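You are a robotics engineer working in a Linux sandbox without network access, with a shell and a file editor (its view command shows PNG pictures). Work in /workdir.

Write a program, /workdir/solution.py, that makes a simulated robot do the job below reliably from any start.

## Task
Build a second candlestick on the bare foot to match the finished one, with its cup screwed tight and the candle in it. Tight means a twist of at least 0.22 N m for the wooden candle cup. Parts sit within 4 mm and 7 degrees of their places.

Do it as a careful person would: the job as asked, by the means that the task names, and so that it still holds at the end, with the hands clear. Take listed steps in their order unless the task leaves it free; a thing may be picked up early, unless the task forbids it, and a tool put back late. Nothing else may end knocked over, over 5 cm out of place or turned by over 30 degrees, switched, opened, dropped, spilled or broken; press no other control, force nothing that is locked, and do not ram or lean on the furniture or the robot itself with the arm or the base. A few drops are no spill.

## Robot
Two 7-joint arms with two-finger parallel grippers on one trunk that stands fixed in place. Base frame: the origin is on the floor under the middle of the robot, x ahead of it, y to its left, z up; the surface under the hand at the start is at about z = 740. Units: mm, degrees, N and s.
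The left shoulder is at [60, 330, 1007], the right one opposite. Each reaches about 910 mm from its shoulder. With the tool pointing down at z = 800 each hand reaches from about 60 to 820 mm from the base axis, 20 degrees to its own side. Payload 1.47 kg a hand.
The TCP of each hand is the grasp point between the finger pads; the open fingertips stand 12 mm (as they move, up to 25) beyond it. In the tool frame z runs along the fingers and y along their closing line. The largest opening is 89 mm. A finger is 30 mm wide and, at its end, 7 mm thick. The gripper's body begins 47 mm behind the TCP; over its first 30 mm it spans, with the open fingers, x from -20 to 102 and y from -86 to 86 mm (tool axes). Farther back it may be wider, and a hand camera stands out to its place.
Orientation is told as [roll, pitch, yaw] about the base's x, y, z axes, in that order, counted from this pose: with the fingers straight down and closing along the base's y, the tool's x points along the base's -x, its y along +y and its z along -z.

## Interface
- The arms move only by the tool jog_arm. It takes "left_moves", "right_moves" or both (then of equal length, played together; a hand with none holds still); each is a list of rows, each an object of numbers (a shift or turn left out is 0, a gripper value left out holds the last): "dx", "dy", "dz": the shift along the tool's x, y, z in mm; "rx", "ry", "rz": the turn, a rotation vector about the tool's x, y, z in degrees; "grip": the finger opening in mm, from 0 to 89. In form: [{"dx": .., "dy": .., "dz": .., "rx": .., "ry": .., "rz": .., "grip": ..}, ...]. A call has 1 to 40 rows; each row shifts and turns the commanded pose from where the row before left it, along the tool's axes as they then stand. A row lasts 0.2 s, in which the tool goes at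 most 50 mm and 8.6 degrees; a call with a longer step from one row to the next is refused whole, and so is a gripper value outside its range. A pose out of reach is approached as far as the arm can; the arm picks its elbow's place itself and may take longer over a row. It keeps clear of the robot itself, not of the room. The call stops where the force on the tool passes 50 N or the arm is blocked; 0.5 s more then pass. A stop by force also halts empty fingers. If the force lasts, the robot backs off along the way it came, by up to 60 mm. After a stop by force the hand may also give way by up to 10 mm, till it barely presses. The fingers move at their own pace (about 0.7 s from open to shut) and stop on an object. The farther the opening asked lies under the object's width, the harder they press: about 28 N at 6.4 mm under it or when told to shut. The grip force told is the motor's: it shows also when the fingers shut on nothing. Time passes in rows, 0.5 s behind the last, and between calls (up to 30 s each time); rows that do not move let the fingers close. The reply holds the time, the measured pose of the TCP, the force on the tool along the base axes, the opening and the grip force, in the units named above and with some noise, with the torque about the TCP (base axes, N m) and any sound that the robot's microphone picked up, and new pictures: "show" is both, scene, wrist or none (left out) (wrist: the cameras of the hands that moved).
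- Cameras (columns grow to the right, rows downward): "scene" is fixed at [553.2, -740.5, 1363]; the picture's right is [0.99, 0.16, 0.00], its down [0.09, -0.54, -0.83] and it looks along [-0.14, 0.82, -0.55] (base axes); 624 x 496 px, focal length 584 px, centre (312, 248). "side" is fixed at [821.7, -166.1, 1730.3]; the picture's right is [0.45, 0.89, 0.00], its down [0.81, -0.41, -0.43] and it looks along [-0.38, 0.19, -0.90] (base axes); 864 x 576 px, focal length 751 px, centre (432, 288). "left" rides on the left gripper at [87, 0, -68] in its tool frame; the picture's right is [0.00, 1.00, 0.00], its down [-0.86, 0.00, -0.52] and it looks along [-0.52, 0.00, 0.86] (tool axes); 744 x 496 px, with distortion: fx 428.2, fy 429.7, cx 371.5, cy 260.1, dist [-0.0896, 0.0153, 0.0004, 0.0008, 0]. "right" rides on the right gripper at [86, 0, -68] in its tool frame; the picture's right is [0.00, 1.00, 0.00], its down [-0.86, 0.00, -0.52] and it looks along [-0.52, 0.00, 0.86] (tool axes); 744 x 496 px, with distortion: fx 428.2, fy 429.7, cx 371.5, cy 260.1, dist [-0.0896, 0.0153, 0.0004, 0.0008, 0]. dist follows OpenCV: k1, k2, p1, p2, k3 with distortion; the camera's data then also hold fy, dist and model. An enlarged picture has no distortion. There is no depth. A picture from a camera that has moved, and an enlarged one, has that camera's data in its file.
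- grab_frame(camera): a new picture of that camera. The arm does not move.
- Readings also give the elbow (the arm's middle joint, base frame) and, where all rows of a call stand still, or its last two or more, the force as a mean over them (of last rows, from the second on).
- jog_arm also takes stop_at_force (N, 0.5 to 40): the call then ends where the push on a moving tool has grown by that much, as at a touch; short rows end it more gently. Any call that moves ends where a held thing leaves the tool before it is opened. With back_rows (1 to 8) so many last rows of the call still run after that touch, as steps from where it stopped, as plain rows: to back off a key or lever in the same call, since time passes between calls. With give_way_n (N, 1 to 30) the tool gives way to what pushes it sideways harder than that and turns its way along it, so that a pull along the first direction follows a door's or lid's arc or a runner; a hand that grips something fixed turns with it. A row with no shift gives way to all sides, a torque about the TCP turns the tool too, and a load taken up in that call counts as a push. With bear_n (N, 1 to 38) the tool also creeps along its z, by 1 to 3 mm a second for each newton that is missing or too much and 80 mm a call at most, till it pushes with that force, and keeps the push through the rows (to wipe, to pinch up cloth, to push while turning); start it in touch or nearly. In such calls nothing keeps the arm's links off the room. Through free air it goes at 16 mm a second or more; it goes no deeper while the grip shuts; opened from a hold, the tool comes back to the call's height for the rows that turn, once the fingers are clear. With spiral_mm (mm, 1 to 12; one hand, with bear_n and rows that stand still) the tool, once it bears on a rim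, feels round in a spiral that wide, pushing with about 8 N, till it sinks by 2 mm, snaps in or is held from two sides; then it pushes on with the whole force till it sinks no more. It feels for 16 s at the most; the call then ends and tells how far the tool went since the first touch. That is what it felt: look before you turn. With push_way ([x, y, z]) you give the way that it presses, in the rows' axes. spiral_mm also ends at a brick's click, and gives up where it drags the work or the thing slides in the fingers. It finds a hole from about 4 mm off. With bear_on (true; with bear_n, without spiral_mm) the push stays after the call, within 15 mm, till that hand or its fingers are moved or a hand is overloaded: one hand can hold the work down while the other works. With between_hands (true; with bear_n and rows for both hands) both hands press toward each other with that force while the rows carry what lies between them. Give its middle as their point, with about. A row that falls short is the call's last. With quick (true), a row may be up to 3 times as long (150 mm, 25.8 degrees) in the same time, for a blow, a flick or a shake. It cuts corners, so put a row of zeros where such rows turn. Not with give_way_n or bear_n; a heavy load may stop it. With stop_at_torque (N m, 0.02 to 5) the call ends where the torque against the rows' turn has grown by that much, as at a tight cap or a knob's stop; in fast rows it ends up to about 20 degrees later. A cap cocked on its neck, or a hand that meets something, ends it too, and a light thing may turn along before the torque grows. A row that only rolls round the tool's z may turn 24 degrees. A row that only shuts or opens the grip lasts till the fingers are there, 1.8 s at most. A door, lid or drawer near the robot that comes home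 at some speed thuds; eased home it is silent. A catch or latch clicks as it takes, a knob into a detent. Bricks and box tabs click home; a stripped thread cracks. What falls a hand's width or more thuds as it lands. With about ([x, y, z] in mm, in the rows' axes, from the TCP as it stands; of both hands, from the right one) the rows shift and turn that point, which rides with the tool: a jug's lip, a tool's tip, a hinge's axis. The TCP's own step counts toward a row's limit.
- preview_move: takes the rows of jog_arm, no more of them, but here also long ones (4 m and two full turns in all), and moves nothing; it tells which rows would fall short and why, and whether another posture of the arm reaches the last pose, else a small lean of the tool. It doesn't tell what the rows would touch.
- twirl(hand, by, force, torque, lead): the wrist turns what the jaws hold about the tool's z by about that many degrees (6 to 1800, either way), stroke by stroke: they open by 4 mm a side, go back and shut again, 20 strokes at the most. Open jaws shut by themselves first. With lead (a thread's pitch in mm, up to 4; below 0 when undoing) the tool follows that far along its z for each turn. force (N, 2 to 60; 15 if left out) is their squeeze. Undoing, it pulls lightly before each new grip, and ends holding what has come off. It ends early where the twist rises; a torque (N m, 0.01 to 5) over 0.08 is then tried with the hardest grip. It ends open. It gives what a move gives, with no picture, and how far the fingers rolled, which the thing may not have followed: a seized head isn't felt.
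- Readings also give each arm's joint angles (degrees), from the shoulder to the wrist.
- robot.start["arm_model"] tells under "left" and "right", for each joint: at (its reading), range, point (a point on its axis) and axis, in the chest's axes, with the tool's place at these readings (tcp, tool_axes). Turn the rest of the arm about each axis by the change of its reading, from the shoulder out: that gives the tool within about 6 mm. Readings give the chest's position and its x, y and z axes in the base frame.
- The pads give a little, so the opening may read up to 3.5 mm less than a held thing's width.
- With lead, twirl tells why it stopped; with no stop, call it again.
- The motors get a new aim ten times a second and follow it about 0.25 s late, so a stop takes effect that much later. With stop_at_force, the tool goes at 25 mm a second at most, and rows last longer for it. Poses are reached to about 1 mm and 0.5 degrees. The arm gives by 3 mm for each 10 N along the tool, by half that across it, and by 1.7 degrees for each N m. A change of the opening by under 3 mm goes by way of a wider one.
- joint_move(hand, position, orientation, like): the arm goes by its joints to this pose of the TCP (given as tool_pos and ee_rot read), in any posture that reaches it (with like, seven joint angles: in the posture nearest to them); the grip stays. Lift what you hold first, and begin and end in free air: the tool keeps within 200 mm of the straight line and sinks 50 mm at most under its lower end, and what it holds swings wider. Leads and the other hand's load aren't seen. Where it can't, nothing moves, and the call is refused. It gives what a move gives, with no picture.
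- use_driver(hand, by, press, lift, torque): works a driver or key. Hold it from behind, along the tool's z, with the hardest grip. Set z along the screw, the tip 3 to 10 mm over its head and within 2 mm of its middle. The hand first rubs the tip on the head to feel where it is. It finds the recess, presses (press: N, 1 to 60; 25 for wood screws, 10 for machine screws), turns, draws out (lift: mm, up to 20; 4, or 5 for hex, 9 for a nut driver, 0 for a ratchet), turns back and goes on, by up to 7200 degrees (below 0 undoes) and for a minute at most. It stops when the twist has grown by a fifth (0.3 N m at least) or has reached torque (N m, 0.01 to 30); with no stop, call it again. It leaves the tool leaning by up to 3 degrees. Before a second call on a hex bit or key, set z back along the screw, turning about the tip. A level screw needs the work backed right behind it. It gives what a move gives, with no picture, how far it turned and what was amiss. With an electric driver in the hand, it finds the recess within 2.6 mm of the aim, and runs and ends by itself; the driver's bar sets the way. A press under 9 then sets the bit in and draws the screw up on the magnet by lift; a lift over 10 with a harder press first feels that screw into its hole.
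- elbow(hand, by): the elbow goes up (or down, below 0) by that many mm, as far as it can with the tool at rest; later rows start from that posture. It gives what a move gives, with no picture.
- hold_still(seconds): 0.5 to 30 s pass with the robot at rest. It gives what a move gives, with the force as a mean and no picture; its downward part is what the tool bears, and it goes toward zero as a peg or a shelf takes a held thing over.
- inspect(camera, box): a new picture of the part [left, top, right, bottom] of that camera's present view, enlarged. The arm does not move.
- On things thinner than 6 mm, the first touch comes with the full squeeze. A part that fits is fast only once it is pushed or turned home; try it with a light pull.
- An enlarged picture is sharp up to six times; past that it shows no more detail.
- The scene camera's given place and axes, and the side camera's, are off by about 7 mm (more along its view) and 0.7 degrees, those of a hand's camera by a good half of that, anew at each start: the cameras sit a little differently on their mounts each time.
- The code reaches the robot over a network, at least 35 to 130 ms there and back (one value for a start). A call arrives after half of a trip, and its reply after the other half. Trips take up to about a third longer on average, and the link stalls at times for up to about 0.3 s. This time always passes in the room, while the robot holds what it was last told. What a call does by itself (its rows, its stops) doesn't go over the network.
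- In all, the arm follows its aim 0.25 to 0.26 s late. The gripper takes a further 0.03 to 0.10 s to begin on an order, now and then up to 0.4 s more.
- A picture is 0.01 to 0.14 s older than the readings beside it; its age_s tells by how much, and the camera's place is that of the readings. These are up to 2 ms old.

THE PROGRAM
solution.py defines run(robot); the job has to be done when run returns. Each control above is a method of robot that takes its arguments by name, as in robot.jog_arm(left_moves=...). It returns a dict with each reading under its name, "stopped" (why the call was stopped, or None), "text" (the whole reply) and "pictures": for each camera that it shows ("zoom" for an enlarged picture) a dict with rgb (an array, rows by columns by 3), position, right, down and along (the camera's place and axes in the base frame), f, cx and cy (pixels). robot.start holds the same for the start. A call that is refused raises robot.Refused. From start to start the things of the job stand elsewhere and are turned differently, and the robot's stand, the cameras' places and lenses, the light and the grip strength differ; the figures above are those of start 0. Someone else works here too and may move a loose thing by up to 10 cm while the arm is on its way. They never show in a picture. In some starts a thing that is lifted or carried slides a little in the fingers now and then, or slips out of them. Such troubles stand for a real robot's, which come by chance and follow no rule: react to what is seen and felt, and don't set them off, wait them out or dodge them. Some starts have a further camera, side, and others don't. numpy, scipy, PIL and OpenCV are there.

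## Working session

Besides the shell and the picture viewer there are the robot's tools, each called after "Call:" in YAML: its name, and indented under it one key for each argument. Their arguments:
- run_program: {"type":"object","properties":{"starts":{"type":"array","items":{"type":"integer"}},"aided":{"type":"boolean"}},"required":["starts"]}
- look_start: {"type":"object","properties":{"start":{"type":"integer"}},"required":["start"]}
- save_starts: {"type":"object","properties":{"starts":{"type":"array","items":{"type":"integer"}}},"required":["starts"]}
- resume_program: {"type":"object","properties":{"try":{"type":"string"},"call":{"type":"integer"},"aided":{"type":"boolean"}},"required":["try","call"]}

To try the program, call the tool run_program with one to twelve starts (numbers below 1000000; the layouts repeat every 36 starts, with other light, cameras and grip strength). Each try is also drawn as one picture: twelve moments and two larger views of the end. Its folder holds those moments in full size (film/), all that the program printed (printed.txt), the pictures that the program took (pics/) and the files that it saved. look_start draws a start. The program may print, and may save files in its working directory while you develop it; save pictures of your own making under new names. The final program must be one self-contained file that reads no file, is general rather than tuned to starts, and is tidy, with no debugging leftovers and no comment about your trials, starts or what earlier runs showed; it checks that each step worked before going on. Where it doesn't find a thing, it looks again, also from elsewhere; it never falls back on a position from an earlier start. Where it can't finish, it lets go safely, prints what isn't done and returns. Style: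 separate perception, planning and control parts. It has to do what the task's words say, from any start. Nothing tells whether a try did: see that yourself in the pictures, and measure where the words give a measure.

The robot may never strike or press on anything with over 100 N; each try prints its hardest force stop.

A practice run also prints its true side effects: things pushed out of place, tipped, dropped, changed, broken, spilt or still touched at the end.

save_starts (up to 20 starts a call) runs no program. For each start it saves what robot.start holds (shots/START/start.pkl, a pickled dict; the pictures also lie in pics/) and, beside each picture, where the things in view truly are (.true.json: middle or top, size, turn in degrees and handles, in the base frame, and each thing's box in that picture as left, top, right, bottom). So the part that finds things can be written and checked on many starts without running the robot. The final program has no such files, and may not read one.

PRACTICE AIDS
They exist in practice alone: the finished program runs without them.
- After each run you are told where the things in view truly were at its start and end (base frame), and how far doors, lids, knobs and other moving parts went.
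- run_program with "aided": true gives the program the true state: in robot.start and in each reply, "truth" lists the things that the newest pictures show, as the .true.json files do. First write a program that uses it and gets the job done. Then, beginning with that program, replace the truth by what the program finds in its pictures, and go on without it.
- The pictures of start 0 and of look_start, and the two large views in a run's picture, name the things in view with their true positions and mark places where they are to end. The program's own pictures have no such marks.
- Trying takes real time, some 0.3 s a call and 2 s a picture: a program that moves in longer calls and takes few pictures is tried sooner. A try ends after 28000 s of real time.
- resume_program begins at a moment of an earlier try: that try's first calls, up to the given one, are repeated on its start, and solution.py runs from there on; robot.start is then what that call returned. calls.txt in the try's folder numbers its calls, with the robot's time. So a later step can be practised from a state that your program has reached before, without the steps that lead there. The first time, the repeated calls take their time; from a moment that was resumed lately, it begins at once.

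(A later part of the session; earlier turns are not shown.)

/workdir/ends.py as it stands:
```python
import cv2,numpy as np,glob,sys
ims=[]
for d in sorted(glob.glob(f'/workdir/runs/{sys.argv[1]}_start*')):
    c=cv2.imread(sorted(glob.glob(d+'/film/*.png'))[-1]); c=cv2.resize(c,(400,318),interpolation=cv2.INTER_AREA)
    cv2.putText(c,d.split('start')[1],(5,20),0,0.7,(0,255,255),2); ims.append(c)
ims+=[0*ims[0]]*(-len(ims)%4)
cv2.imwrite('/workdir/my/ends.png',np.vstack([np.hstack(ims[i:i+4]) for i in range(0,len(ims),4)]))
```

Call:
run_program:
  starts: [5008,5009,5010,5011,5012,5013,5014,5015,5016,5017,5018,5019]

```text
start 5008: the program ran to its end; ended at 589 s after 411 calls; force stops 0; side effects: none; picture: runs/036_start5008/film.png
truly, at the start (base frame, mm): candlestick foot middle [671.0, 6.0, 840.0], turned -3.0 degrees; boxwood ring middle [763.0, 251.0, 748.0], turned 15.0 degrees; turned bell middle [550.0, 197.0, 750.0], turned -70.0 degrees; long twist middle [485.0, 314.0, 771.0], turned 75.0 degrees; wooden bead middle [453.0, 424.0, 753.0], turned 92.0 degrees; short twist middle [467.0, 200.0, 759.0], turned 82.0 degrees; wooden collar middle [420.0, 129.0, 746.0], turned -77.0 degrees; small pillar candle middle [559.0, -141.0, 777.0], turned 15.0 degrees; wooden candle cup middle [447.0, -1.0, 756.0], turned 71.0 degrees
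truly, at the end (base frame, mm): candlestick foot middle [645.0, 21.0, 840.0], turned -7.0 degrees; boxwood ring middle [645.0, 20.0, 762.0], turned -20.0 degrees; turned bell middle [645.0, 21.0, 780.0], turned -85.0 degrees; long twist middle [645.0, 20.0, 821.0], turned 31.0 degrees; wooden bead middle [644.0, 20.0, 865.0], turned 27.0 degrees; short twist middle [645.0, 21.0, 897.0], turned 46.0 degrees; wooden collar middle [644.0, 21.0, 922.0], turned -98.0 degrees; small pillar candle middle [644.0, 21.0, 984.0], turned 25.0 degrees; wooden candle cup middle [645.0, 21.0, 944.0], turned 55.0 degrees

start 5009: the program ran to its end; ended at 532 s after 368 calls; force stops 0; side effects: none; picture: runs/036_start5009/film.png
truly, at the start (base frame, mm): candlestick foot middle [575.0, 144.0, 840.0], turned 7.0 degrees; boxwood ring middle [650.0, 302.0, 748.0], turned -67.0 degrees; turned bell middle [635.0, -268.0, 750.0], turned 112.0 degrees; long twist middle [542.0, 272.0, 771.0], turned -23.0 degrees; wooden bead middle [720.0, -10.0, 753.0], turned 7.0 degrees; short twist middle [460.0, -102.0, 759.0], turned 69.0 degrees; wooden collar middle [545.0, -82.0, 746.0], turned 130.0 degrees; small pillar candle middle [407.0, -214.0, 777.0], turned 67.0 degrees; wooden candle cup middle [569.0, 17.0, 756.0], turned -177.0 degrees
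truly, at the end (base frame, mm): candlestick foot middle [580.0, 149.0, 840.0], turned 6.0 degrees; boxwood ring middle [580.0, 151.0, 762.0], turned -91.0 degrees; turned bell middle [580.0, 150.0, 780.0], turned 142.0 degrees; long twist middle [580.0, 149.0, 821.0], turned -46.0 degrees; wooden bead middle [580.0, 150.0, 865.0], turned 30.0 degrees; short twist middle [580.0, 149.0, 897.0], turned 98.0 degrees; wooden collar middle [580.0, 149.0, 922.0], turned 156.0 degrees; small pillar candle middle [579.0, 148.0, 984.0], turned 128.0 degrees; wooden candle cup middle [580.0, 149.0, 944.0], turned 170.0 degrees

start 5010: the program ran to its end; ended at 682 s after 449 calls; force stops 0; side effects: none; picture: runs/036_start5010/film.png
truly, at the start (base frame, mm): candlestick foot middle [547.0, -3.0, 840.0], turned 174.0 degrees; boxwood ring middle [539.0, 218.0, 748.0], turned 58.0 degrees; turned bell middle [430.0, 14.0, 750.0], turned -121.0 degrees; long twist middle [690.0, 47.0, 771.0], turned 173.0 degrees; wooden bead middle [731.0, 341.0, 753.0], turned -24.0 degrees; short twist middle [644.0, -138.0, 759.0], turned -69.0 degrees; wooden collar middle [808.0, 76.0, 746.0], turned 165.0 degrees; small pillar candle middle [528.0, -236.0, 777.0], turned 164.0 degrees; wooden candle cup middle [467.0, -149.0, 756.0], turned 1.0 degrees
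truly, at the end (base frame, mm): candlestick foot middle [548.0, -4.0, 840.0], turned 150.0 degrees; boxwood ring middle [549.0, -4.0, 762.0], turned 14.0 degrees; turned bell middle [547.0, -4.0, 780.0], turned -152.0 degrees; long twist middle [548.0, -4.0, 821.0], turned 131.0 degrees; wooden bead middle [547.0, -4.0, 865.0], turned -88.0 degrees; short twist middle [548.0, -4.0, 897.0], turned -77.0 degrees; wooden collar middle [548.0, -4.0, 922.0], turned 93.0 degrees; small pillar candle middle [547.0, -3.0, 984.0], turned -170.0 degrees; wooden candle cup middle [548.0, -4.0, 944.0], turned -17.0 degrees
Setback: the candle slipped out of the left hand.

start 5011: the program ran to its end; ended at 835 s after 596 calls; force stops 0; side effects: none; picture: runs/036_start5011/film.png
truly, at the start (base frame, mm): candlestick foot middle [558.0, -84.0, 840.0], turned 89.0 degrees; boxwood ring middle [746.0, 77.0, 748.0], turned 114.0 degrees; turned bell middle [610.0, -345.0, 750.0], turned -106.0 degrees; long twist middle [652.0, 219.0, 771.0], turned 174.0 degrees; wooden bead middle [425.0, 3.0, 753.0], turned 149.0 degrees; short twist middle [646.0, -226.0, 759.0], turned -131.0 degrees; wooden collar middle [559.0, 51.0, 746.0], turned -49.0 degrees; small pillar candle middle [446.0, -313.0, 777.0], turned -160.0 degrees; wooden candle cup middle [767.0, -316.0, 756.0], turned 143.0 degrees
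truly, at the end (base frame, mm): candlestick foot middle [559.0, -85.0, 840.0], turned 89.0 degrees; boxwood ring middle [560.0, -85.0, 762.0], turned 86.0 degrees; turned bell middle [559.0, -85.0, 780.0], turned -65.0 degrees; long twist middle [559.0, -85.0, 821.0], turned 72.0 degrees; wooden bead middle [558.0, -84.0, 865.0], turned 124.0 degrees; short twist middle [559.0, -84.0, 897.0], turned -111.0 degrees; wooden collar middle [559.0, -84.0, 922.0], turned -65.0 degrees; small pillar candle middle [559.0, -85.0, 984.0], turned -125.0 degrees; wooden candle cup middle [559.0, -85.0, 944.0], turned -170.0 degrees
Setback: the long twist slipped out of the left hand.
Setback: the candle is not where it was.

start 5012: the program ran to its end; ended at 561 s after 392 calls; force stops 0; side effects: none; picture: runs/036_start5012/film.png
truly, at the start (base frame, mm): candlestick foot middle [654.0, -34.0, 840.0], turned 107.0 degrees; boxwood ring middle [501.0, 82.0, 748.0], turned -172.0 degrees; turned bell middle [583.0, -317.0, 750.0], turned -140.0 degrees; long twist middle [707.0, 128.0, 771.0], turned -134.0 degrees; wooden bead middle [733.0, -171.0, 753.0], turned 163.0 degrees; short twist middle [456.0, -88.0, 759.0], turned 82.0 degrees; wooden collar middle [607.0, 135.0, 746.0], turned -117.0 degrees; small pillar candle middle [750.0, -283.0, 777.0], turned -174.0 degrees; wooden candle cup middle [522.0, -176.0, 756.0], turned -116.0 degrees; finished candlestick middle [898.0, -150.0, 881.0], turned -90.0 degrees
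truly, at the end (base frame, mm): candlestick foot middle [655.0, -34.0, 840.0], turned 101.0 degrees; boxwood ring middle [655.0, -32.0, 762.0], turned 172.0 degrees; turned bell middle [655.0, -35.0, 780.0], turned -126.0 degrees; long twist middle [655.0, -35.0, 821.0], turned -149.0 degrees; wooden bead middle [655.0, -35.0, 865.0], turned 156.0 degrees; short twist middle [655.0, -35.0, 897.0], turned 87.0 degrees; wooden collar middle [655.0, -35.0, 922.0], turned -143.0 degrees; small pillar candle middle [656.0, -34.0, 984.0], turned -161.0 degrees; wooden candle cup middle [655.0, -34.0, 944.0], turned 156.0 degrees

start 5013: the program ran to its end; ended at 594 s after 376 calls; force stops 0; side effects: none; picture: runs/036_start5013/film.png
truly, at the start (base frame, mm): candlestick foot middle [613.0, -12.0, 840.0], turned 21.0 degrees; boxwood ring middle [832.0, 1.0, 748.0], turned 34.0 degrees; turned bell middle [405.0, 2.0, 750.0], turned -172.0 degrees; long twist middle [861.0, 117.0, 771.0], turned -81.0 degrees; wooden bead middle [670.0, 265.0, 753.0], turned 73.0 degrees; short twist middle [511.0, 88.0, 759.0], turned 66.0 degrees; wooden collar middle [675.0, 140.0, 746.0], turned -126.0 degrees; small pillar candle middle [406.0, -165.0, 777.0], turned -60.0 degrees; wooden candle cup middle [635.0, -248.0, 756.0], turned -46.0 degrees; finished candlestick middle [776.0, -210.0, 881.0], turned -135.0 degrees; wood stain tin middle [656.0, -430.0, 799.0], turned -115.0 degrees
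truly, at the end (base frame, mm): candlestick foot middle [613.0, -4.0, 840.0], turned -26.0 degrees; boxwood ring middle [612.0, -3.0, 762.0], turned 18.0 degrees; turned bell middle [613.0, -3.0, 780.0], turned 148.0 degrees; long twist middle [613.0, -3.0, 821.0], turned -176.0 degrees; wooden bead middle [613.0, -4.0, 865.0], turned -8.0 degrees; short twist middle [612.0, -3.0, 897.0], turned 13.0 degrees; wooden collar middle [613.0, -3.0, 922.0], turned 165.0 degrees; small pillar candle middle [613.0, -3.0, 984.0], turned -31.0 degrees; wooden candle cup middle [613.0, -4.0, 944.0], turned -67.0 degrees; wood stain tin middle [656.0, -430.0, 799.0], turned -115.0 degrees

start 5014: the program ran to its end; ended at 556 s after 382 calls; force stops 0; side effects: none; picture: runs/036_start5014/film.png
truly, at the start (base frame, mm): candlestick foot middle [494.0, 98.0, 840.0], turned 91.0 degrees; boxwood ring middle [510.0, -46.0, 748.0], turned 8.0 degrees; turned bell middle [683.0, -5.0, 750.0], turned 140.0 degrees; long twist middle [401.0, 265.0, 771.0], turned 119.0 degrees; wooden bead middle [561.0, 263.0, 753.0], turned -106.0 degrees; short twist middle [622.0, 117.0, 759.0], turned 167.0 degrees; wooden collar middle [592.0, 347.0, 746.0], turned -66.0 degrees; small pillar candle middle [675.0, -219.0, 777.0], turned 42.0 degrees; wooden candle cup middle [644.0, -103.0, 756.0], turned -7.0 degrees; finished candlestick middle [848.0, 0.0, 881.0], turned -90.0 degrees
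truly, at the end (base frame, mm): candlestick foot middle [498.0, 100.0, 840.0], turned 88.0 degrees; boxwood ring middle [500.0, 99.0, 762.0], turned 20.0 degrees; turned bell middle [498.0, 100.0, 780.0], turned 149.0 degrees; long twist middle [498.0, 100.0, 821.0], turned 105.0 degrees; wooden bead middle [499.0, 100.0, 865.0], turned -129.0 degrees; short twist middle [499.0, 100.0, 897.0], turned 164.0 degrees; wooden collar middle [498.0, 100.0, 922.0], turned -109.0 degrees; small pillar candle middle [498.0, 99.0, 984.0], turned 83.0 degrees; wooden candle cup middle [498.0, 100.0, 944.0], turned -15.0 degrees

start 5015: the program ran to its end; ended at 565 s after 378 calls; force stops 0; side effects: none; picture: runs/036_start5015/film.png
truly, at the start (base frame, mm): candlestick foot middle [624.0, 29.0, 840.0], turned 120.0 degrees; boxwood ring middle [673.0, 244.0, 748.0], turned -39.0 degrees; turned bell middle [549.0, -229.0, 750.0], turned 101.0 degrees; long twist middle [435.0, 84.0, 771.0], turned -81.0 degrees; wooden bead middle [456.0, 195.0, 753.0], turned -88.0 degrees; short twist middle [478.0, -5.0, 759.0], turned 129.0 degrees; wooden collar middle [760.0, 373.0, 746.0], turned -54.0 degrees; small pillar candle middle [472.0, -102.0, 777.0], turned -111.0 degrees; wooden candle cup middle [639.0, -214.0, 756.0], turned 7.0 degrees
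truly, at the end (base frame, mm): candlestick foot middle [623.0, 28.0, 840.0], turned 125.0 degrees; boxwood ring middle [622.0, 30.0, 762.0], turned -57.0 degrees; turned bell middle [624.0, 28.0, 780.0], turned 150.0 degrees; long twist middle [623.0, 28.0, 821.0], turned -87.0 degrees; wooden bead middle [623.0, 28.0, 865.0], turned -105.0 degrees; short twist middle [623.0, 28.0, 897.0], turned 159.0 degrees; wooden collar middle [623.0, 28.0, 922.0], turned -101.0 degrees; small pillar candle middle [624.0, 28.0, 984.0], turned -91.0 degrees; wooden candle cup middle [623.0, 28.0, 944.0], turned -42.0 degrees

start 5016: the program ran to its end; ended at 700 s after 477 calls; force stops 0; side effects: none; picture: runs/036_start5016/film.png
truly, at the start (base frame, mm): candlestick foot middle [699.0, -74.0, 840.0], turned -85.0 degrees; boxwood ring middle [833.0, 217.0, 748.0], turned -53.0 degrees; turned bell middle [599.0, -204.0, 750.0], turned 127.0 degrees; long twist middle [578.0, 53.0, 771.0], turned 60.0 degrees; wooden bead middle [715.0, 238.0, 753.0], turned 5.0 degrees; short twist middle [803.0, -7.0, 759.0], turned -92.0 degrees; wooden collar middle [680.0, 47.0, 746.0], turned -131.0 degrees; small pillar candle middle [770.0, -199.0, 777.0], turned 108.0 degrees; wooden candle cup middle [758.0, -297.0, 756.0], turned 122.0 degrees
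truly, at the end (base frame, mm): candlestick foot middle [673.0, -81.0, 840.0], turned -91.0 degrees; boxwood ring middle [674.0, -80.0, 762.0], turned -86.0 degrees; turned bell middle [673.0, -80.0, 780.0], turned 123.0 degrees; long twist middle [673.0, -80.0, 821.0], turned 42.0 degrees; wooden bead middle [673.0, -81.0, 865.0], turned -33.0 degrees; short twist middle [673.0, -81.0, 897.0], turned -111.0 degrees; wooden collar middle [673.0, -81.0, 922.0], turned -156.0 degrees; small pillar candle middle [674.0, -82.0, 984.0], turned 128.0 degrees; wooden candle cup middle [673.0, -81.0, 944.0], turned 118.0 degrees
Setback: the ring slipped out of the left hand.

start 5017: the program ran to its end; ended at 649 s after 447 calls; force stops 0; side effects: none; picture: runs/036_start5017/film.png
truly, at the start (base frame, mm): candlestick foot middle [621.0, -32.0, 840.0], turned -96.0 degrees; boxwood ring middle [849.0, 17.0, 748.0], turned 156.0 degrees; turned bell middle [505.0, -40.0, 750.0], turned -88.0 degrees; long twist middle [625.0, 178.0, 771.0], turned 28.0 degrees; wooden bead middle [579.0, 270.0, 753.0], turned 21.0 degrees; short twist middle [535.0, 100.0, 759.0], turned 48.0 degrees; wooden collar middle [722.0, 218.0, 746.0], turned 142.0 degrees; small pillar candle middle [643.0, -386.0, 777.0], turned -11.0 degrees; wooden candle cup middle [716.0, -202.0, 756.0], turned 158.0 degrees
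truly, at the end (base frame, mm): candlestick foot middle [622.0, -26.0, 840.0], turned -103.0 degrees; boxwood ring middle [621.0, -26.0, 762.0], turned 167.0 degrees; turned bell middle [621.0, -26.0, 780.0], turned -95.0 degrees; long twist middle [621.0, -26.0, 821.0], turned -8.0 degrees; wooden bead middle [621.0, -26.0, 865.0], turned -26.0 degrees; short twist middle [622.0, -26.0, 897.0], turned 32.0 degrees; wooden collar middle [622.0, -26.0, 922.0], turned 106.0 degrees; small pillar candle middle [621.0, -27.0, 984.0], turned 29.0 degrees; wooden candle cup middle [622.0, -26.0, 944.0], turned 158.0 degrees
Setback: the ring slipped out of the left hand.

start 5018: the program ran to its end; ended at 530 s after 365 calls; force stops 0; side effects: none; picture: runs/036_start5018/film.png
truly, at the start (base frame, mm): candlestick foot middle [441.0, 41.0, 840.0], turned -95.0 degrees; boxwood ring middle [679.0, 183.0, 748.0], turned -170.0 degrees; turned bell middle [431.0, -95.0, 750.0], turned -138.0 degrees; long twist middle [443.0, 238.0, 771.0], turned 147.0 degrees; wooden bead middle [616.0, 335.0, 753.0], turned 145.0 degrees; short twist middle [624.0, -13.0, 759.0], turned -21.0 degrees; wooden collar middle [552.0, 94.0, 746.0], turned -103.0 degrees; small pillar candle middle [721.0, -41.0, 777.0], turned -103.0 degrees; wooden candle cup middle [574.0, -247.0, 756.0], turned -141.0 degrees
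truly, at the end (base frame, mm): candlestick foot middle [440.0, 44.0, 840.0], turned -98.0 degrees; boxwood ring middle [438.0, 46.0, 762.0], turned 149.0 degrees; turned bell middle [439.0, 44.0, 780.0], turned -118.0 degrees; long twist middle [440.0, 44.0, 821.0], turned 114.0 degrees; wooden bead middle [439.0, 44.0, 865.0], turned 92.0 degrees; short twist middle [440.0, 45.0, 897.0], turned -34.0 degrees; wooden collar middle [439.0, 44.0, 922.0], turned -101.0 degrees; small pillar candle middle [440.0, 44.0, 984.0], turned -63.0 degrees; wooden candle cup middle [440.0, 44.0, 944.0], turned -168.0 degrees

start 5019: the program ran to its end; ended at 547 s after 366 calls; force stops 0; side effects: none; picture: runs/036_start5019/film.png
truly, at the start (base frame, mm): candlestick foot middle [607.0, -45.0, 840.0], turned -20.0 degrees; boxwood ring middle [781.0, 38.0, 748.0], turned -178.0 degrees; turned bell middle [454.0, -140.0, 750.0], turned 118.0 degrees; long twist middle [784.0, 181.0, 771.0], turned 30.0 degrees; wooden bead middle [648.0, 207.0, 753.0], turned 0.0 degrees; short twist middle [693.0, -173.0, 759.0], turned -85.0 degrees; wooden collar middle [506.0, 186.0, 746.0], turned -101.0 degrees; small pillar candle middle [668.0, -271.0, 777.0], turned -54.0 degrees; wooden candle cup middle [550.0, -220.0, 756.0], turned 115.0 degrees
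truly, at the end (base frame, mm): candlestick foot middle [603.0, -46.0, 840.0], turned -49.0 degrees; boxwood ring middle [603.0, -47.0, 762.0], turned 124.0 degrees; turned bell middle [603.0, -46.0, 780.0], turned 108.0 degrees; long twist middle [603.0, -46.0, 821.0], turned -29.0 degrees; wooden bead middle [603.0, -46.0, 865.0], turned -50.0 degrees; short twist middle [603.0, -46.0, 897.0], turned -106.0 degrees; wooden collar middle [603.0, -46.0, 922.0], turned -165.0 degrees; small pillar candle middle [603.0, -46.0, 984.0], turned -34.0 degrees; wooden candle cup middle [603.0, -46.0, 944.0], turned 102.0 degrees
```

```bash
cd /workdir; python ends.py 036; ls runs/036_start5011/pics | grep png | tr '\n' ' '
```

```text
000_left.png 000_right.png 000_scene.png 000_side.png 014_scene.png 015_side.png 020_left.png 025_left.png 030_left.png 035_left.png 039_left.png 049_right.png 054_right.png 059_right.png 063_right.png 068_right.png 083_left.png 086_left.png 096_left.png 110_left.png 125_right.png 128_right.png 138_right.png 155_right.png 168_left.png 171_left.png 186_scene.png 187_side.png 192_left.png 196_left.png 201_left.png 205_left.png 209_left.png 218_right.png 222_right.png 226_right.png 231_right.png 235_right.png 247_right.png 250_right.png 258_right.png 270_scene.png 271_side.png 276_left.png 280_left.png 284_left.png 288_left.png 293_left.png 301_right.png 305_right.png 310_right.png 314_right.png 318_right.png 329_right.png 332_right.png 342_right.png 352_right.png 362_right.png 365_right.png 372_right.png 385_right.png 396_right.png 399_right.png 406_right.png 417_right.png 427_right.png 430_right.png 439_right.png 452_right.png 460_right.png 464_right.png 477_right.png 486_right.png 496_right.png 504_right.png 513_right.png 520_right.png 528_right.png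 535_right.png 553_left.png 562_scene.png 563_side.png 568_left.png 572_left.png 576_left.png 580_left.png 584_left.png 592_right.png 596_right.png 601_right.png 605_right.png 609_right.png 619_right.png 622_right.png 632_right.png 640_right.png 
```

View /workdir/my/ends.png

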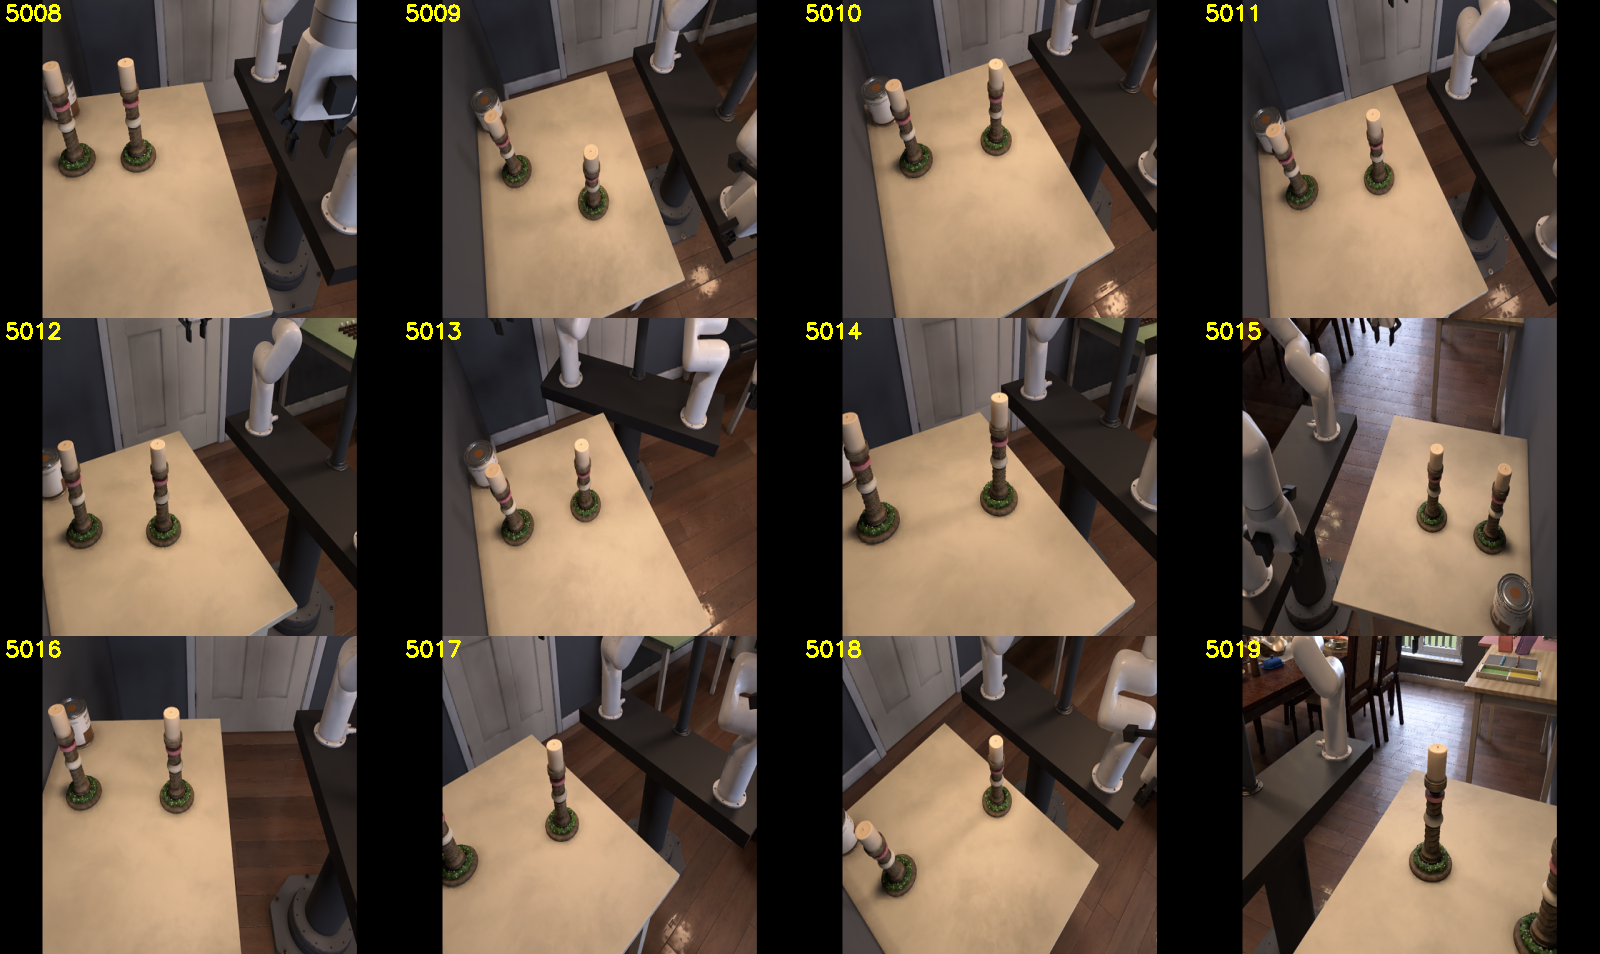

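View /workdir/runs/036_start5011/film.png

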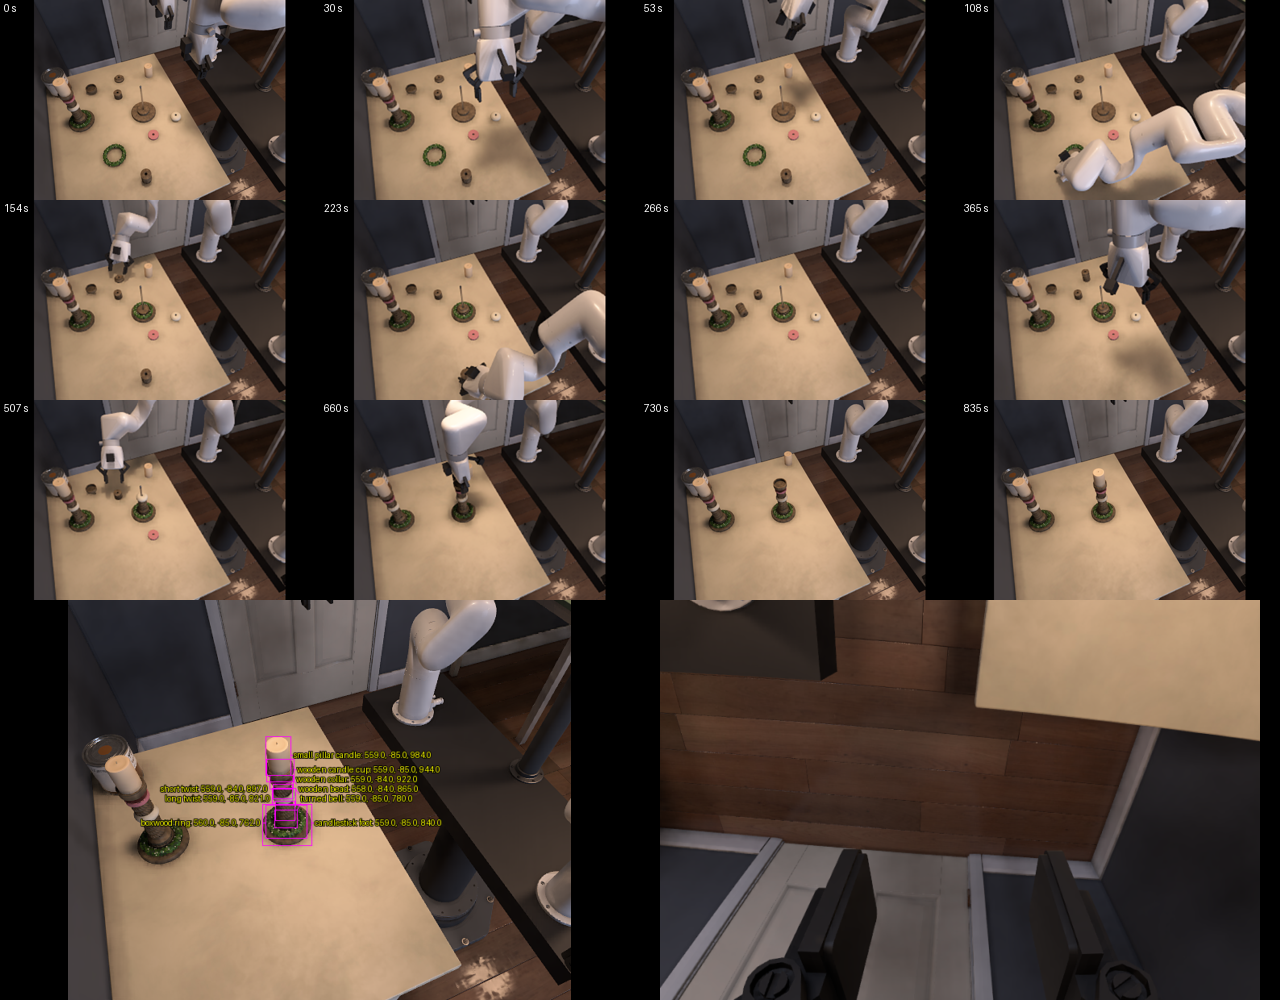

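Call:
run_program:
  starts: [5020,5021,5022,5023,5024,5025,5026,5027,5028,5029,5030,5031]

```text
start 5020: the program ran to its end; ended at 596 s after 382 calls; force stops 0; side effects: none; picture: runs/037_start5020/film.png
truly, at the start (base frame, mm): candlestick foot middle [377.0, -51.0, 840.0], turned 5.0 degrees; boxwood ring middle [552.0, -84.0, 748.0], turned 58.0 degrees; turned bell middle [564.0, -278.0, 750.0], turned -106.0 degrees; long twist middle [461.0, 129.0, 771.0], turned 119.0 degrees; wooden bead middle [377.0, 188.0, 753.0], turned -44.0 degrees; short twist middle [551.0, -206.0, 759.0], turned -5.0 degrees; wooden collar middle [737.0, -82.0, 746.0], turned -52.0 degrees; small pillar candle middle [491.0, -377.0, 777.0], turned 174.0 degrees; wooden candle cup middle [400.0, -197.0, 756.0], turned -44.0 degrees; finished candlestick middle [748.0, -250.0, 881.0], turned -90.0 degrees
truly, at the end (base frame, mm): candlestick foot middle [380.0, -50.0, 840.0], turned 2.0 degrees; boxwood ring middle [380.0, -51.0, 762.0], turned 23.0 degrees; turned bell middle [380.0, -50.0, 780.0], turned -69.0 degrees; long twist middle [380.0, -50.0, 821.0], turned 92.0 degrees; wooden bead middle [381.0, -50.0, 865.0], turned -68.0 degrees; short twist middle [381.0, -50.0, 897.0], turned -4.0 degrees; wooden collar middle [381.0, -50.0, 922.0], turned -56.0 degrees; small pillar candle middle [380.0, -51.0, 984.0], turned -126.0 degrees; wooden candle cup middle [380.0, -50.0, 944.0], turned -39.0 degrees

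start 5021: the program ran to its end; ended at 586 s after 391 calls; force stops 0; side effects: none; picture: runs/037_start5021/film.png
truly, at the start (base frame, mm): candlestick foot middle [652.0, 143.0, 840.0], turned 87.0 degrees; boxwood ring middle [813.0, 176.0, 748.0], turned -111.0 degrees; turned bell middle [562.0, -119.0, 750.0], turned -169.0 degrees; long twist middle [741.0, 313.0, 771.0], turned 24.0 degrees; wooden bead middle [600.0, -7.0, 753.0], turned -29.0 degrees; short twist middle [797.0, -184.0, 759.0], turned -58.0 degrees; wooden collar middle [638.0, 306.0, 746.0], turned -110.0 degrees; small pillar candle middle [805.0, 34.0, 777.0], turned -34.0 degrees; wooden candle cup middle [602.0, -231.0, 756.0], turned -48.0 degrees
truly, at the end (base frame, mm): candlestick foot middle [654.0, 145.0, 840.0], turned 85.0 degrees; boxwood ring middle [653.0, 146.0, 762.0], turned -141.0 degrees; turned bell middle [655.0, 145.0, 780.0], turned -141.0 degrees; long twist middle [654.0, 145.0, 821.0], turned 2.0 degrees; wooden bead middle [655.0, 145.0, 865.0], turned -20.0 degrees; short twist middle [654.0, 145.0, 897.0], turned -30.0 degrees; wooden collar middle [654.0, 145.0, 922.0], turned -131.0 degrees; small pillar candle middle [654.0, 145.0, 984.0], turned -34.0 degrees; wooden candle cup middle [654.0, 145.0, 944.0], turned -12.0 degrees

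start 5022: the program ran to its end; ended at 589 s after 390 calls; force stops 0; side effects: none; picture: runs/037_start5022/film.png
truly, at the start (base frame, mm): candlestick foot middle [585.0, 38.0, 840.0], turned -92.0 degrees; boxwood ring middle [735.0, 142.0, 748.0], turned 63.0 degrees; turned bell middle [629.0, -231.0, 750.0], turned -105.0 degrees; long twist middle [435.0, -33.0, 771.0], turned 131.0 degrees; wooden bead middle [547.0, 192.0, 753.0], turned 74.0 degrees; short twist middle [706.0, -76.0, 759.0], turned -37.0 degrees; wooden collar middle [486.0, 271.0, 746.0], turned 161.0 degrees; small pillar candle middle [517.0, -302.0, 777.0], turned -3.0 degrees; wooden candle cup middle [484.0, -119.0, 756.0], turned -158.0 degrees
truly, at the end (base frame, mm): candlestick foot middle [594.0, 38.0, 840.0], turned -113.0 degrees; boxwood ring middle [593.0, 40.0, 762.0], turned 10.0 degrees; turned bell middle [594.0, 38.0, 780.0], turned -82.0 degrees; long twist middle [595.0, 39.0, 821.0], turned 119.0 degrees; wooden bead middle [595.0, 38.0, 865.0], turned 33.0 degrees; short twist middle [595.0, 38.0, 897.0], turned -39.0 degrees; wooden collar middle [594.0, 38.0, 922.0], turned 109.0 degrees; small pillar candle middle [594.0, 39.0, 984.0], turned -3.0 degrees; wooden candle cup middle [594.0, 38.0, 944.0], turned 175.0 degrees

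start 5023: the program ran to its end; ended at 637 s after 436 calls; force stops 0; side effects: none; picture: runs/037_start5023/film.png
truly, at the start (base frame, mm): candlestick foot middle [720.0, -298.0, 840.0], turned 116.0 degrees; boxwood ring middle [640.0, 15.0, 748.0], turned -111.0 degrees; turned bell middle [635.0, -147.0, 750.0], turned 178.0 degrees; long twist middle [630.0, 160.0, 771.0], turned 96.0 degrees; wooden bead middle [610.0, 283.0, 753.0], turned -117.0 degrees; short twist middle [747.0, 50.0, 759.0], turned -131.0 degrees; wooden collar middle [499.0, -88.0, 746.0], turned 131.0 degrees; small pillar candle middle [496.0, -305.0, 777.0], turned 142.0 degrees; wooden candle cup middle [447.0, 57.0, 756.0], turned -74.0 degrees
truly, at the end (base frame, mm): candlestick foot middle [723.0, -296.0, 840.0], turned 111.0 degrees; boxwood ring middle [723.0, -297.0, 762.0], turned -147.0 degrees; turned bell middle [723.0, -297.0, 780.0], turned 154.0 degrees; long twist middle [724.0, -296.0, 821.0], turned 32.0 degrees; wooden bead middle [723.0, -296.0, 865.0], turned 157.0 degrees; short twist middle [723.0, -296.0, 897.0], turned 174.0 degrees; wooden collar middle [723.0, -296.0, 922.0], turned 83.0 degrees; small pillar candle middle [724.0, -296.0, 984.0], turned 162.0 degrees; wooden candle cup middle [723.0, -296.0, 944.0], turned 156.0 degrees
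Setback: the collar is not where it was.

start 5024: the program ran to its end; ended at 779 s after 556 calls; force stops 0; side effects: none; picture: runs/037_start5024/film.png
truly, at the start (base frame, mm): candlestick foot middle [449.0, 46.0, 840.0], turned 75.0 degrees; boxwood ring middle [637.0, 366.0, 748.0], turned 121.0 degrees; turned bell middle [720.0, -195.0, 750.0], turned -76.0 degrees; long twist middle [721.0, 7.0, 771.0], turned 14.0 degrees; wooden bead middle [476.0, -203.0, 753.0], turned -82.0 degrees; short twist middle [639.0, -152.0, 759.0], turned -59.0 degrees; wooden collar middle [749.0, 160.0, 746.0], turned 105.0 degrees; small pillar candle middle [571.0, 110.0, 777.0], turned -55.0 degrees; wooden candle cup middle [610.0, -58.0, 756.0], turned -94.0 degrees
truly, at the end (base frame, mm): candlestick foot middle [446.0, 49.0, 840.0], turned 82.0 degrees; boxwood ring middle [447.0, 50.0, 762.0], turned 84.0 degrees; turned bell middle [446.0, 49.0, 780.0], turned -39.0 degrees; long twist middle [446.0, 50.0, 821.0], turned 49.0 degrees; wooden bead middle [446.0, 49.0, 865.0], turned -27.0 degrees; short twist middle [446.0, 50.0, 897.0], turned -22.0 degrees; wooden collar middle [446.0, 49.0, 922.0], turned 71.0 degrees; small pillar candle middle [446.0, 49.0, 984.0], turned -54.0 degrees; wooden candle cup middle [446.0, 49.0, 944.0], turned -85.0 degrees
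Setback: the bead slipped out of the right hand.
Setback: the candle slipped out of the left hand.

start 5025: the program ran to its end; ended at 614 s after 401 calls; force stops 0; side effects: none; picture: runs/037_start5025/film.png
truly, at the start (base frame, mm): candlestick foot middle [683.0, -80.0, 840.0], turned -17.0 degrees; boxwood ring middle [492.0, 251.0, 748.0], turned -176.0 degrees; turned bell middle [514.0, -175.0, 750.0], turned -100.0 degrees; long twist middle [644.0, 203.0, 771.0], turned 1.0 degrees; wooden bead middle [671.0, 79.0, 753.0], turned 32.0 degrees; short twist middle [502.0, 71.0, 759.0], turned -69.0 degrees; wooden collar middle [443.0, -35.0, 746.0], turned 3.0 degrees; small pillar candle middle [485.0, -307.0, 777.0], turned 105.0 degrees; wooden candle cup middle [656.0, -318.0, 756.0], turned 140.0 degrees
truly, at the end (base frame, mm): candlestick foot middle [663.0, -84.0, 840.0], turned -22.0 degrees; boxwood ring middle [663.0, -83.0, 762.0], turned 139.0 degrees; turned bell middle [663.0, -84.0, 780.0], turned -88.0 degrees; long twist middle [663.0, -85.0, 821.0], turned -44.0 degrees; wooden bead middle [663.0, -85.0, 865.0], turned 7.0 degrees; short twist middle [664.0, -85.0, 897.0], turned -94.0 degrees; wooden collar middle [664.0, -85.0, 922.0], turned -34.0 degrees; small pillar candle middle [663.0, -85.0, 984.0], turned 125.0 degrees; wooden candle cup middle [663.0, -84.0, 944.0], turned 101.0 degrees

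start 5026: the program ran to its end; ended at 621 s after 417 calls; force stops 0; side effects: none; picture: runs/037_start5026/film.png
truly, at the start (base frame, mm): candlestick foot middle [737.0, 139.0, 840.0], turned 33.0 degrees; boxwood ring middle [453.0, -7.0, 748.0], turned 178.0 degrees; turned bell middle [729.0, -170.0, 750.0], turned -4.0 degrees; long twist middle [473.0, 101.0, 771.0], turned -65.0 degrees; wooden bead middle [615.0, -32.0, 753.0], turned -40.0 degrees; short twist middle [554.0, -240.0, 759.0], turned 102.0 degrees; wooden collar middle [558.0, 216.0, 746.0], turned 59.0 degrees; small pillar candle middle [739.0, -70.0, 777.0], turned -130.0 degrees; wooden candle cup middle [501.0, -144.0, 756.0], turned -174.0 degrees; finished candlestick middle [898.0, -100.0, 881.0], turned -90.0 degrees
truly, at the end (base frame, mm): candlestick foot middle [695.0, 158.0, 840.0], turned 20.0 degrees; boxwood ring middle [692.0, 158.0, 762.0], turned -172.0 degrees; turned bell middle [694.0, 159.0, 780.0], turned -5.0 degrees; long twist middle [694.0, 158.0, 821.0], turned -38.0 degrees; wooden bead middle [695.0, 158.0, 865.0], turned -23.0 degrees; short twist middle [695.0, 158.0, 897.0], turned 145.0 degrees; wooden collar middle [695.0, 158.0, 922.0], turned 55.0 degrees; small pillar candle middle [695.0, 158.0, 984.0], turned -100.0 degrees; wooden candle cup middle [695.0, 158.0, 944.0], turned -144.0 degrees

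start 5027: the program ran to its end; ended at 655 s after 454 calls; force stops 0; side effects: none; picture: runs/037_start5027/film.png
truly, at the start (base frame, mm): candlestick foot middle [642.0, -82.0, 840.0], turned 32.0 degrees; boxwood ring middle [733.0, 176.0, 748.0], turned 7.0 degrees; turned bell middle [430.0, -46.0, 750.0], turned -106.0 degrees; long twist middle [431.0, 84.0, 771.0], turned 158.0 degrees; wooden bead middle [534.0, 50.0, 753.0], turned 115.0 degrees; short twist middle [608.0, -239.0, 759.0], turned 4.0 degrees; wooden collar middle [561.0, 155.0, 746.0], turned 158.0 degrees; small pillar candle middle [736.0, -219.0, 777.0], turned -25.0 degrees; wooden candle cup middle [535.0, -294.0, 756.0], turned -170.0 degrees
truly, at the end (base frame, mm): candlestick foot middle [642.0, -74.0, 840.0], turned 18.0 degrees; boxwood ring middle [643.0, -76.0, 762.0], turned -40.0 degrees; turned bell middle [642.0, -74.0, 780.0], turned -122.0 degrees; long twist middle [642.0, -73.0, 821.0], turned 108.0 degrees; wooden bead middle [642.0, -74.0, 865.0], turned 82.0 degrees; short twist middle [642.0, -74.0, 897.0], turned 0.0 degrees; wooden collar middle [642.0, -73.0, 922.0], turned 115.0 degrees; small pillar candle middle [642.0, -73.0, 984.0], turned -1.0 degrees; wooden candle cup middle [642.0, -74.0, 944.0], turned 113.0 degrees
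Setback: the ring slipped out of the left hand.

start 5028: the program ran to its end; ended at 718 s after 497 calls; force stops 0; side effects: none; picture: runs/037_start5028/film.png
truly, at the start (base frame, mm): candlestick foot middle [611.0, 43.0, 840.0], turned 7.0 degrees; boxwood ring middle [653.0, 342.0, 748.0], turned -112.0 degrees; turned bell middle [574.0, -137.0, 750.0], turned -158.0 degrees; long twist middle [489.0, 206.0, 771.0], turned -115.0 degrees; wooden bead middle [534.0, 333.0, 753.0], turned -26.0 degrees; short twist middle [673.0, 214.0, 759.0], turned -158.0 degrees; wooden collar middle [492.0, 32.0, 746.0], turned 141.0 degrees; small pillar candle middle [707.0, -116.0, 777.0], turned 107.0 degrees; wooden candle cup middle [731.0, 47.0, 756.0], turned -11.0 degrees
truly, at the end (base frame, mm): candlestick foot middle [616.0, 44.0, 840.0], turned 4.0 degrees; boxwood ring middle [618.0, 43.0, 762.0], turned -136.0 degrees; turned bell middle [616.0, 44.0, 780.0], turned -139.0 degrees; long twist middle [616.0, 44.0, 821.0], turned -132.0 degrees; wooden bead middle [616.0, 44.0, 865.0], turned -46.0 degrees; short twist middle [616.0, 44.0, 897.0], turned -169.0 degrees; wooden collar middle [616.0, 44.0, 922.0], turned 134.0 degrees; small pillar candle middle [617.0, 44.0, 984.0], turned 117.0 degrees; wooden candle cup middle [616.0, 44.0, 944.0], turned 27.0 degrees
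Setback: the ring slipped out of the left hand.

start 5029: the program ran to its end; ended at 570 s after 385 calls; force stops 0; side effects: none; picture: runs/037_start5029/film.png
truly, at the start (base frame, mm): candlestick foot middle [623.0, -8.0, 840.0], turned 165.0 degrees; boxwood ring middle [689.0, 180.0, 748.0], turned 158.0 degrees; turned bell middle [627.0, -280.0, 750.0], turned -50.0 degrees; long twist middle [492.0, 23.0, 771.0], turned -110.0 degrees; wooden bead middle [521.0, 163.0, 753.0], turned 122.0 degrees; short twist middle [437.0, 140.0, 759.0], turned 94.0 degrees; wooden collar middle [548.0, 285.0, 746.0], turned 15.0 degrees; small pillar candle middle [611.0, -146.0, 777.0], turned 176.0 degrees; wooden candle cup middle [493.0, -96.0, 756.0], turned -142.0 degrees
truly, at the end (base frame, mm): candlestick foot middle [619.0, -9.0, 840.0], turned 154.0 degrees; boxwood ring middle [619.0, -6.0, 762.0], turned 125.0 degrees; turned bell middle [620.0, -9.0, 780.0], turned -57.0 degrees; long twist middle [620.0, -9.0, 821.0], turned -126.0 degrees; wooden bead middle [619.0, -8.0, 865.0], turned 97.0 degrees; short twist middle [619.0, -9.0, 897.0], turned 63.0 degrees; wooden collar middle [619.0, -8.0, 922.0], turned 5.0 degrees; small pillar candle middle [620.0, -8.0, 984.0], turned -165.0 degrees; wooden candle cup middle [619.0, -9.0, 944.0], turned -118.0 degrees

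start 5030: the program ran to its end; ended at 567 s after 373 calls; force stops 0; side effects: none; picture: runs/037_start5030/film.png
truly, at the start (base frame, mm): candlestick foot middle [646.0, 77.0, 840.0], turned -106.0 degrees; boxwood ring middle [769.0, 235.0, 748.0], turned 51.0 degrees; turned bell middle [578.0, -113.0, 750.0], turned -99.0 degrees; long twist middle [826.0, 111.0, 771.0], turned -123.0 degrees; wooden bead middle [443.0, 266.0, 753.0], turned 134.0 degrees; short twist middle [603.0, -187.0, 759.0], turned -50.0 degrees; wooden collar middle [515.0, -26.0, 746.0], turned 167.0 degrees; small pillar candle middle [755.0, -49.0, 777.0], turned 57.0 degrees; wooden candle cup middle [466.0, 148.0, 756.0], turned 98.0 degrees
truly, at the end (base frame, mm): candlestick foot middle [648.0, 78.0, 840.0], turned -108.0 degrees; boxwood ring middle [650.0, 78.0, 762.0], turned 21.0 degrees; turned bell middle [648.0, 79.0, 780.0], turned -92.0 degrees; long twist middle [649.0, 78.0, 821.0], turned -156.0 degrees; wooden bead middle [648.0, 79.0, 865.0], turned 100.0 degrees; short twist middle [648.0, 78.0, 897.0], turned -5.0 degrees; wooden collar middle [648.0, 79.0, 922.0], turned 168.0 degrees; small pillar candle middle [648.0, 79.0, 984.0], turned 68.0 degrees; wooden candle cup middle [648.0, 78.0, 944.0], turned 13.0 degrees

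start 5031: the program ran to its end; ended at 605 s after 386 calls; force stops 0; side effects: none; picture: runs/037_start5031/film.png
truly, at the start (base frame, mm): candlestick foot middle [614.0, -97.0, 840.0], turned 11.0 degrees; boxwood ring middle [574.0, 85.0, 748.0], turned 2.0 degrees; turned bell middle [420.0, -216.0, 750.0], turned 149.0 degrees; long twist middle [475.0, 294.0, 771.0], turned 168.0 degrees; wooden bead middle [414.0, 12.0, 753.0], turned 30.0 degrees; short twist middle [492.0, -5.0, 759.0], turned 100.0 degrees; wooden collar middle [453.0, -93.0, 746.0], turned 35.0 degrees; small pillar candle middle [426.0, -351.0, 777.0], turned -11.0 degrees; wooden candle cup middle [595.0, -228.0, 756.0], turned 83.0 degrees
truly, at the end (base frame, mm): candlestick foot middle [618.0, -81.0, 840.0], turned -6.0 degrees; boxwood ring middle [619.0, -83.0, 762.0], turned -33.0 degrees; turned bell middle [619.0, -80.0, 780.0], turned 145.0 degrees; long twist middle [619.0, -81.0, 821.0], turned 119.0 degrees; wooden bead middle [619.0, -81.0, 865.0], turned -9.0 degrees; short twist middle [619.0, -81.0, 897.0], turned 72.0 degrees; wooden collar middle [619.0, -81.0, 922.0], turned 37.0 degrees; small pillar candle middle [619.0, -81.0, 984.0], turned 18.0 degrees; wooden candle cup middle [618.0, -81.0, 944.0], turned 32.0 degrees
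```

```bash
cd /workdir; python ends.py 037; md5sum solution.py runs/036_start5008/solution.py runs/037_start5031/solution.py; cat runs/03[67]_start*/printed.txt | sort | uniq -c; grep -h "stop_at_torq': 0.38" runs/035_start*/trace.txt | grep -i "torque\|twist" | sed -E 's/.*Tz (\S+).*/\1/' | tr '\n' ' '
```

```text
476c316c44681ea1175a449ee1982f64  solution.py
476c316c44681ea1175a449ee1982f64  runs/036_start5008/solution.py
476c316c44681ea1175a449ee1982f64  runs/037_start5031/solution.py
      1 Setback: the bead slipped out of the right hand.
      1 Setback: the candle is not where it was.
      2 Setback: the candle slipped out of the left hand.
      1 Setback: the collar is not where it was.
      1 Setback: the long twist slipped out of the left hand.
      4 Setback: the ring slipped out of the left hand.
-0.27 -0.06 -0.15 -0.13 -0.18 -0.07 -0.22 -0.12 -0.11 -0.16 -0.18 -0.11 
```

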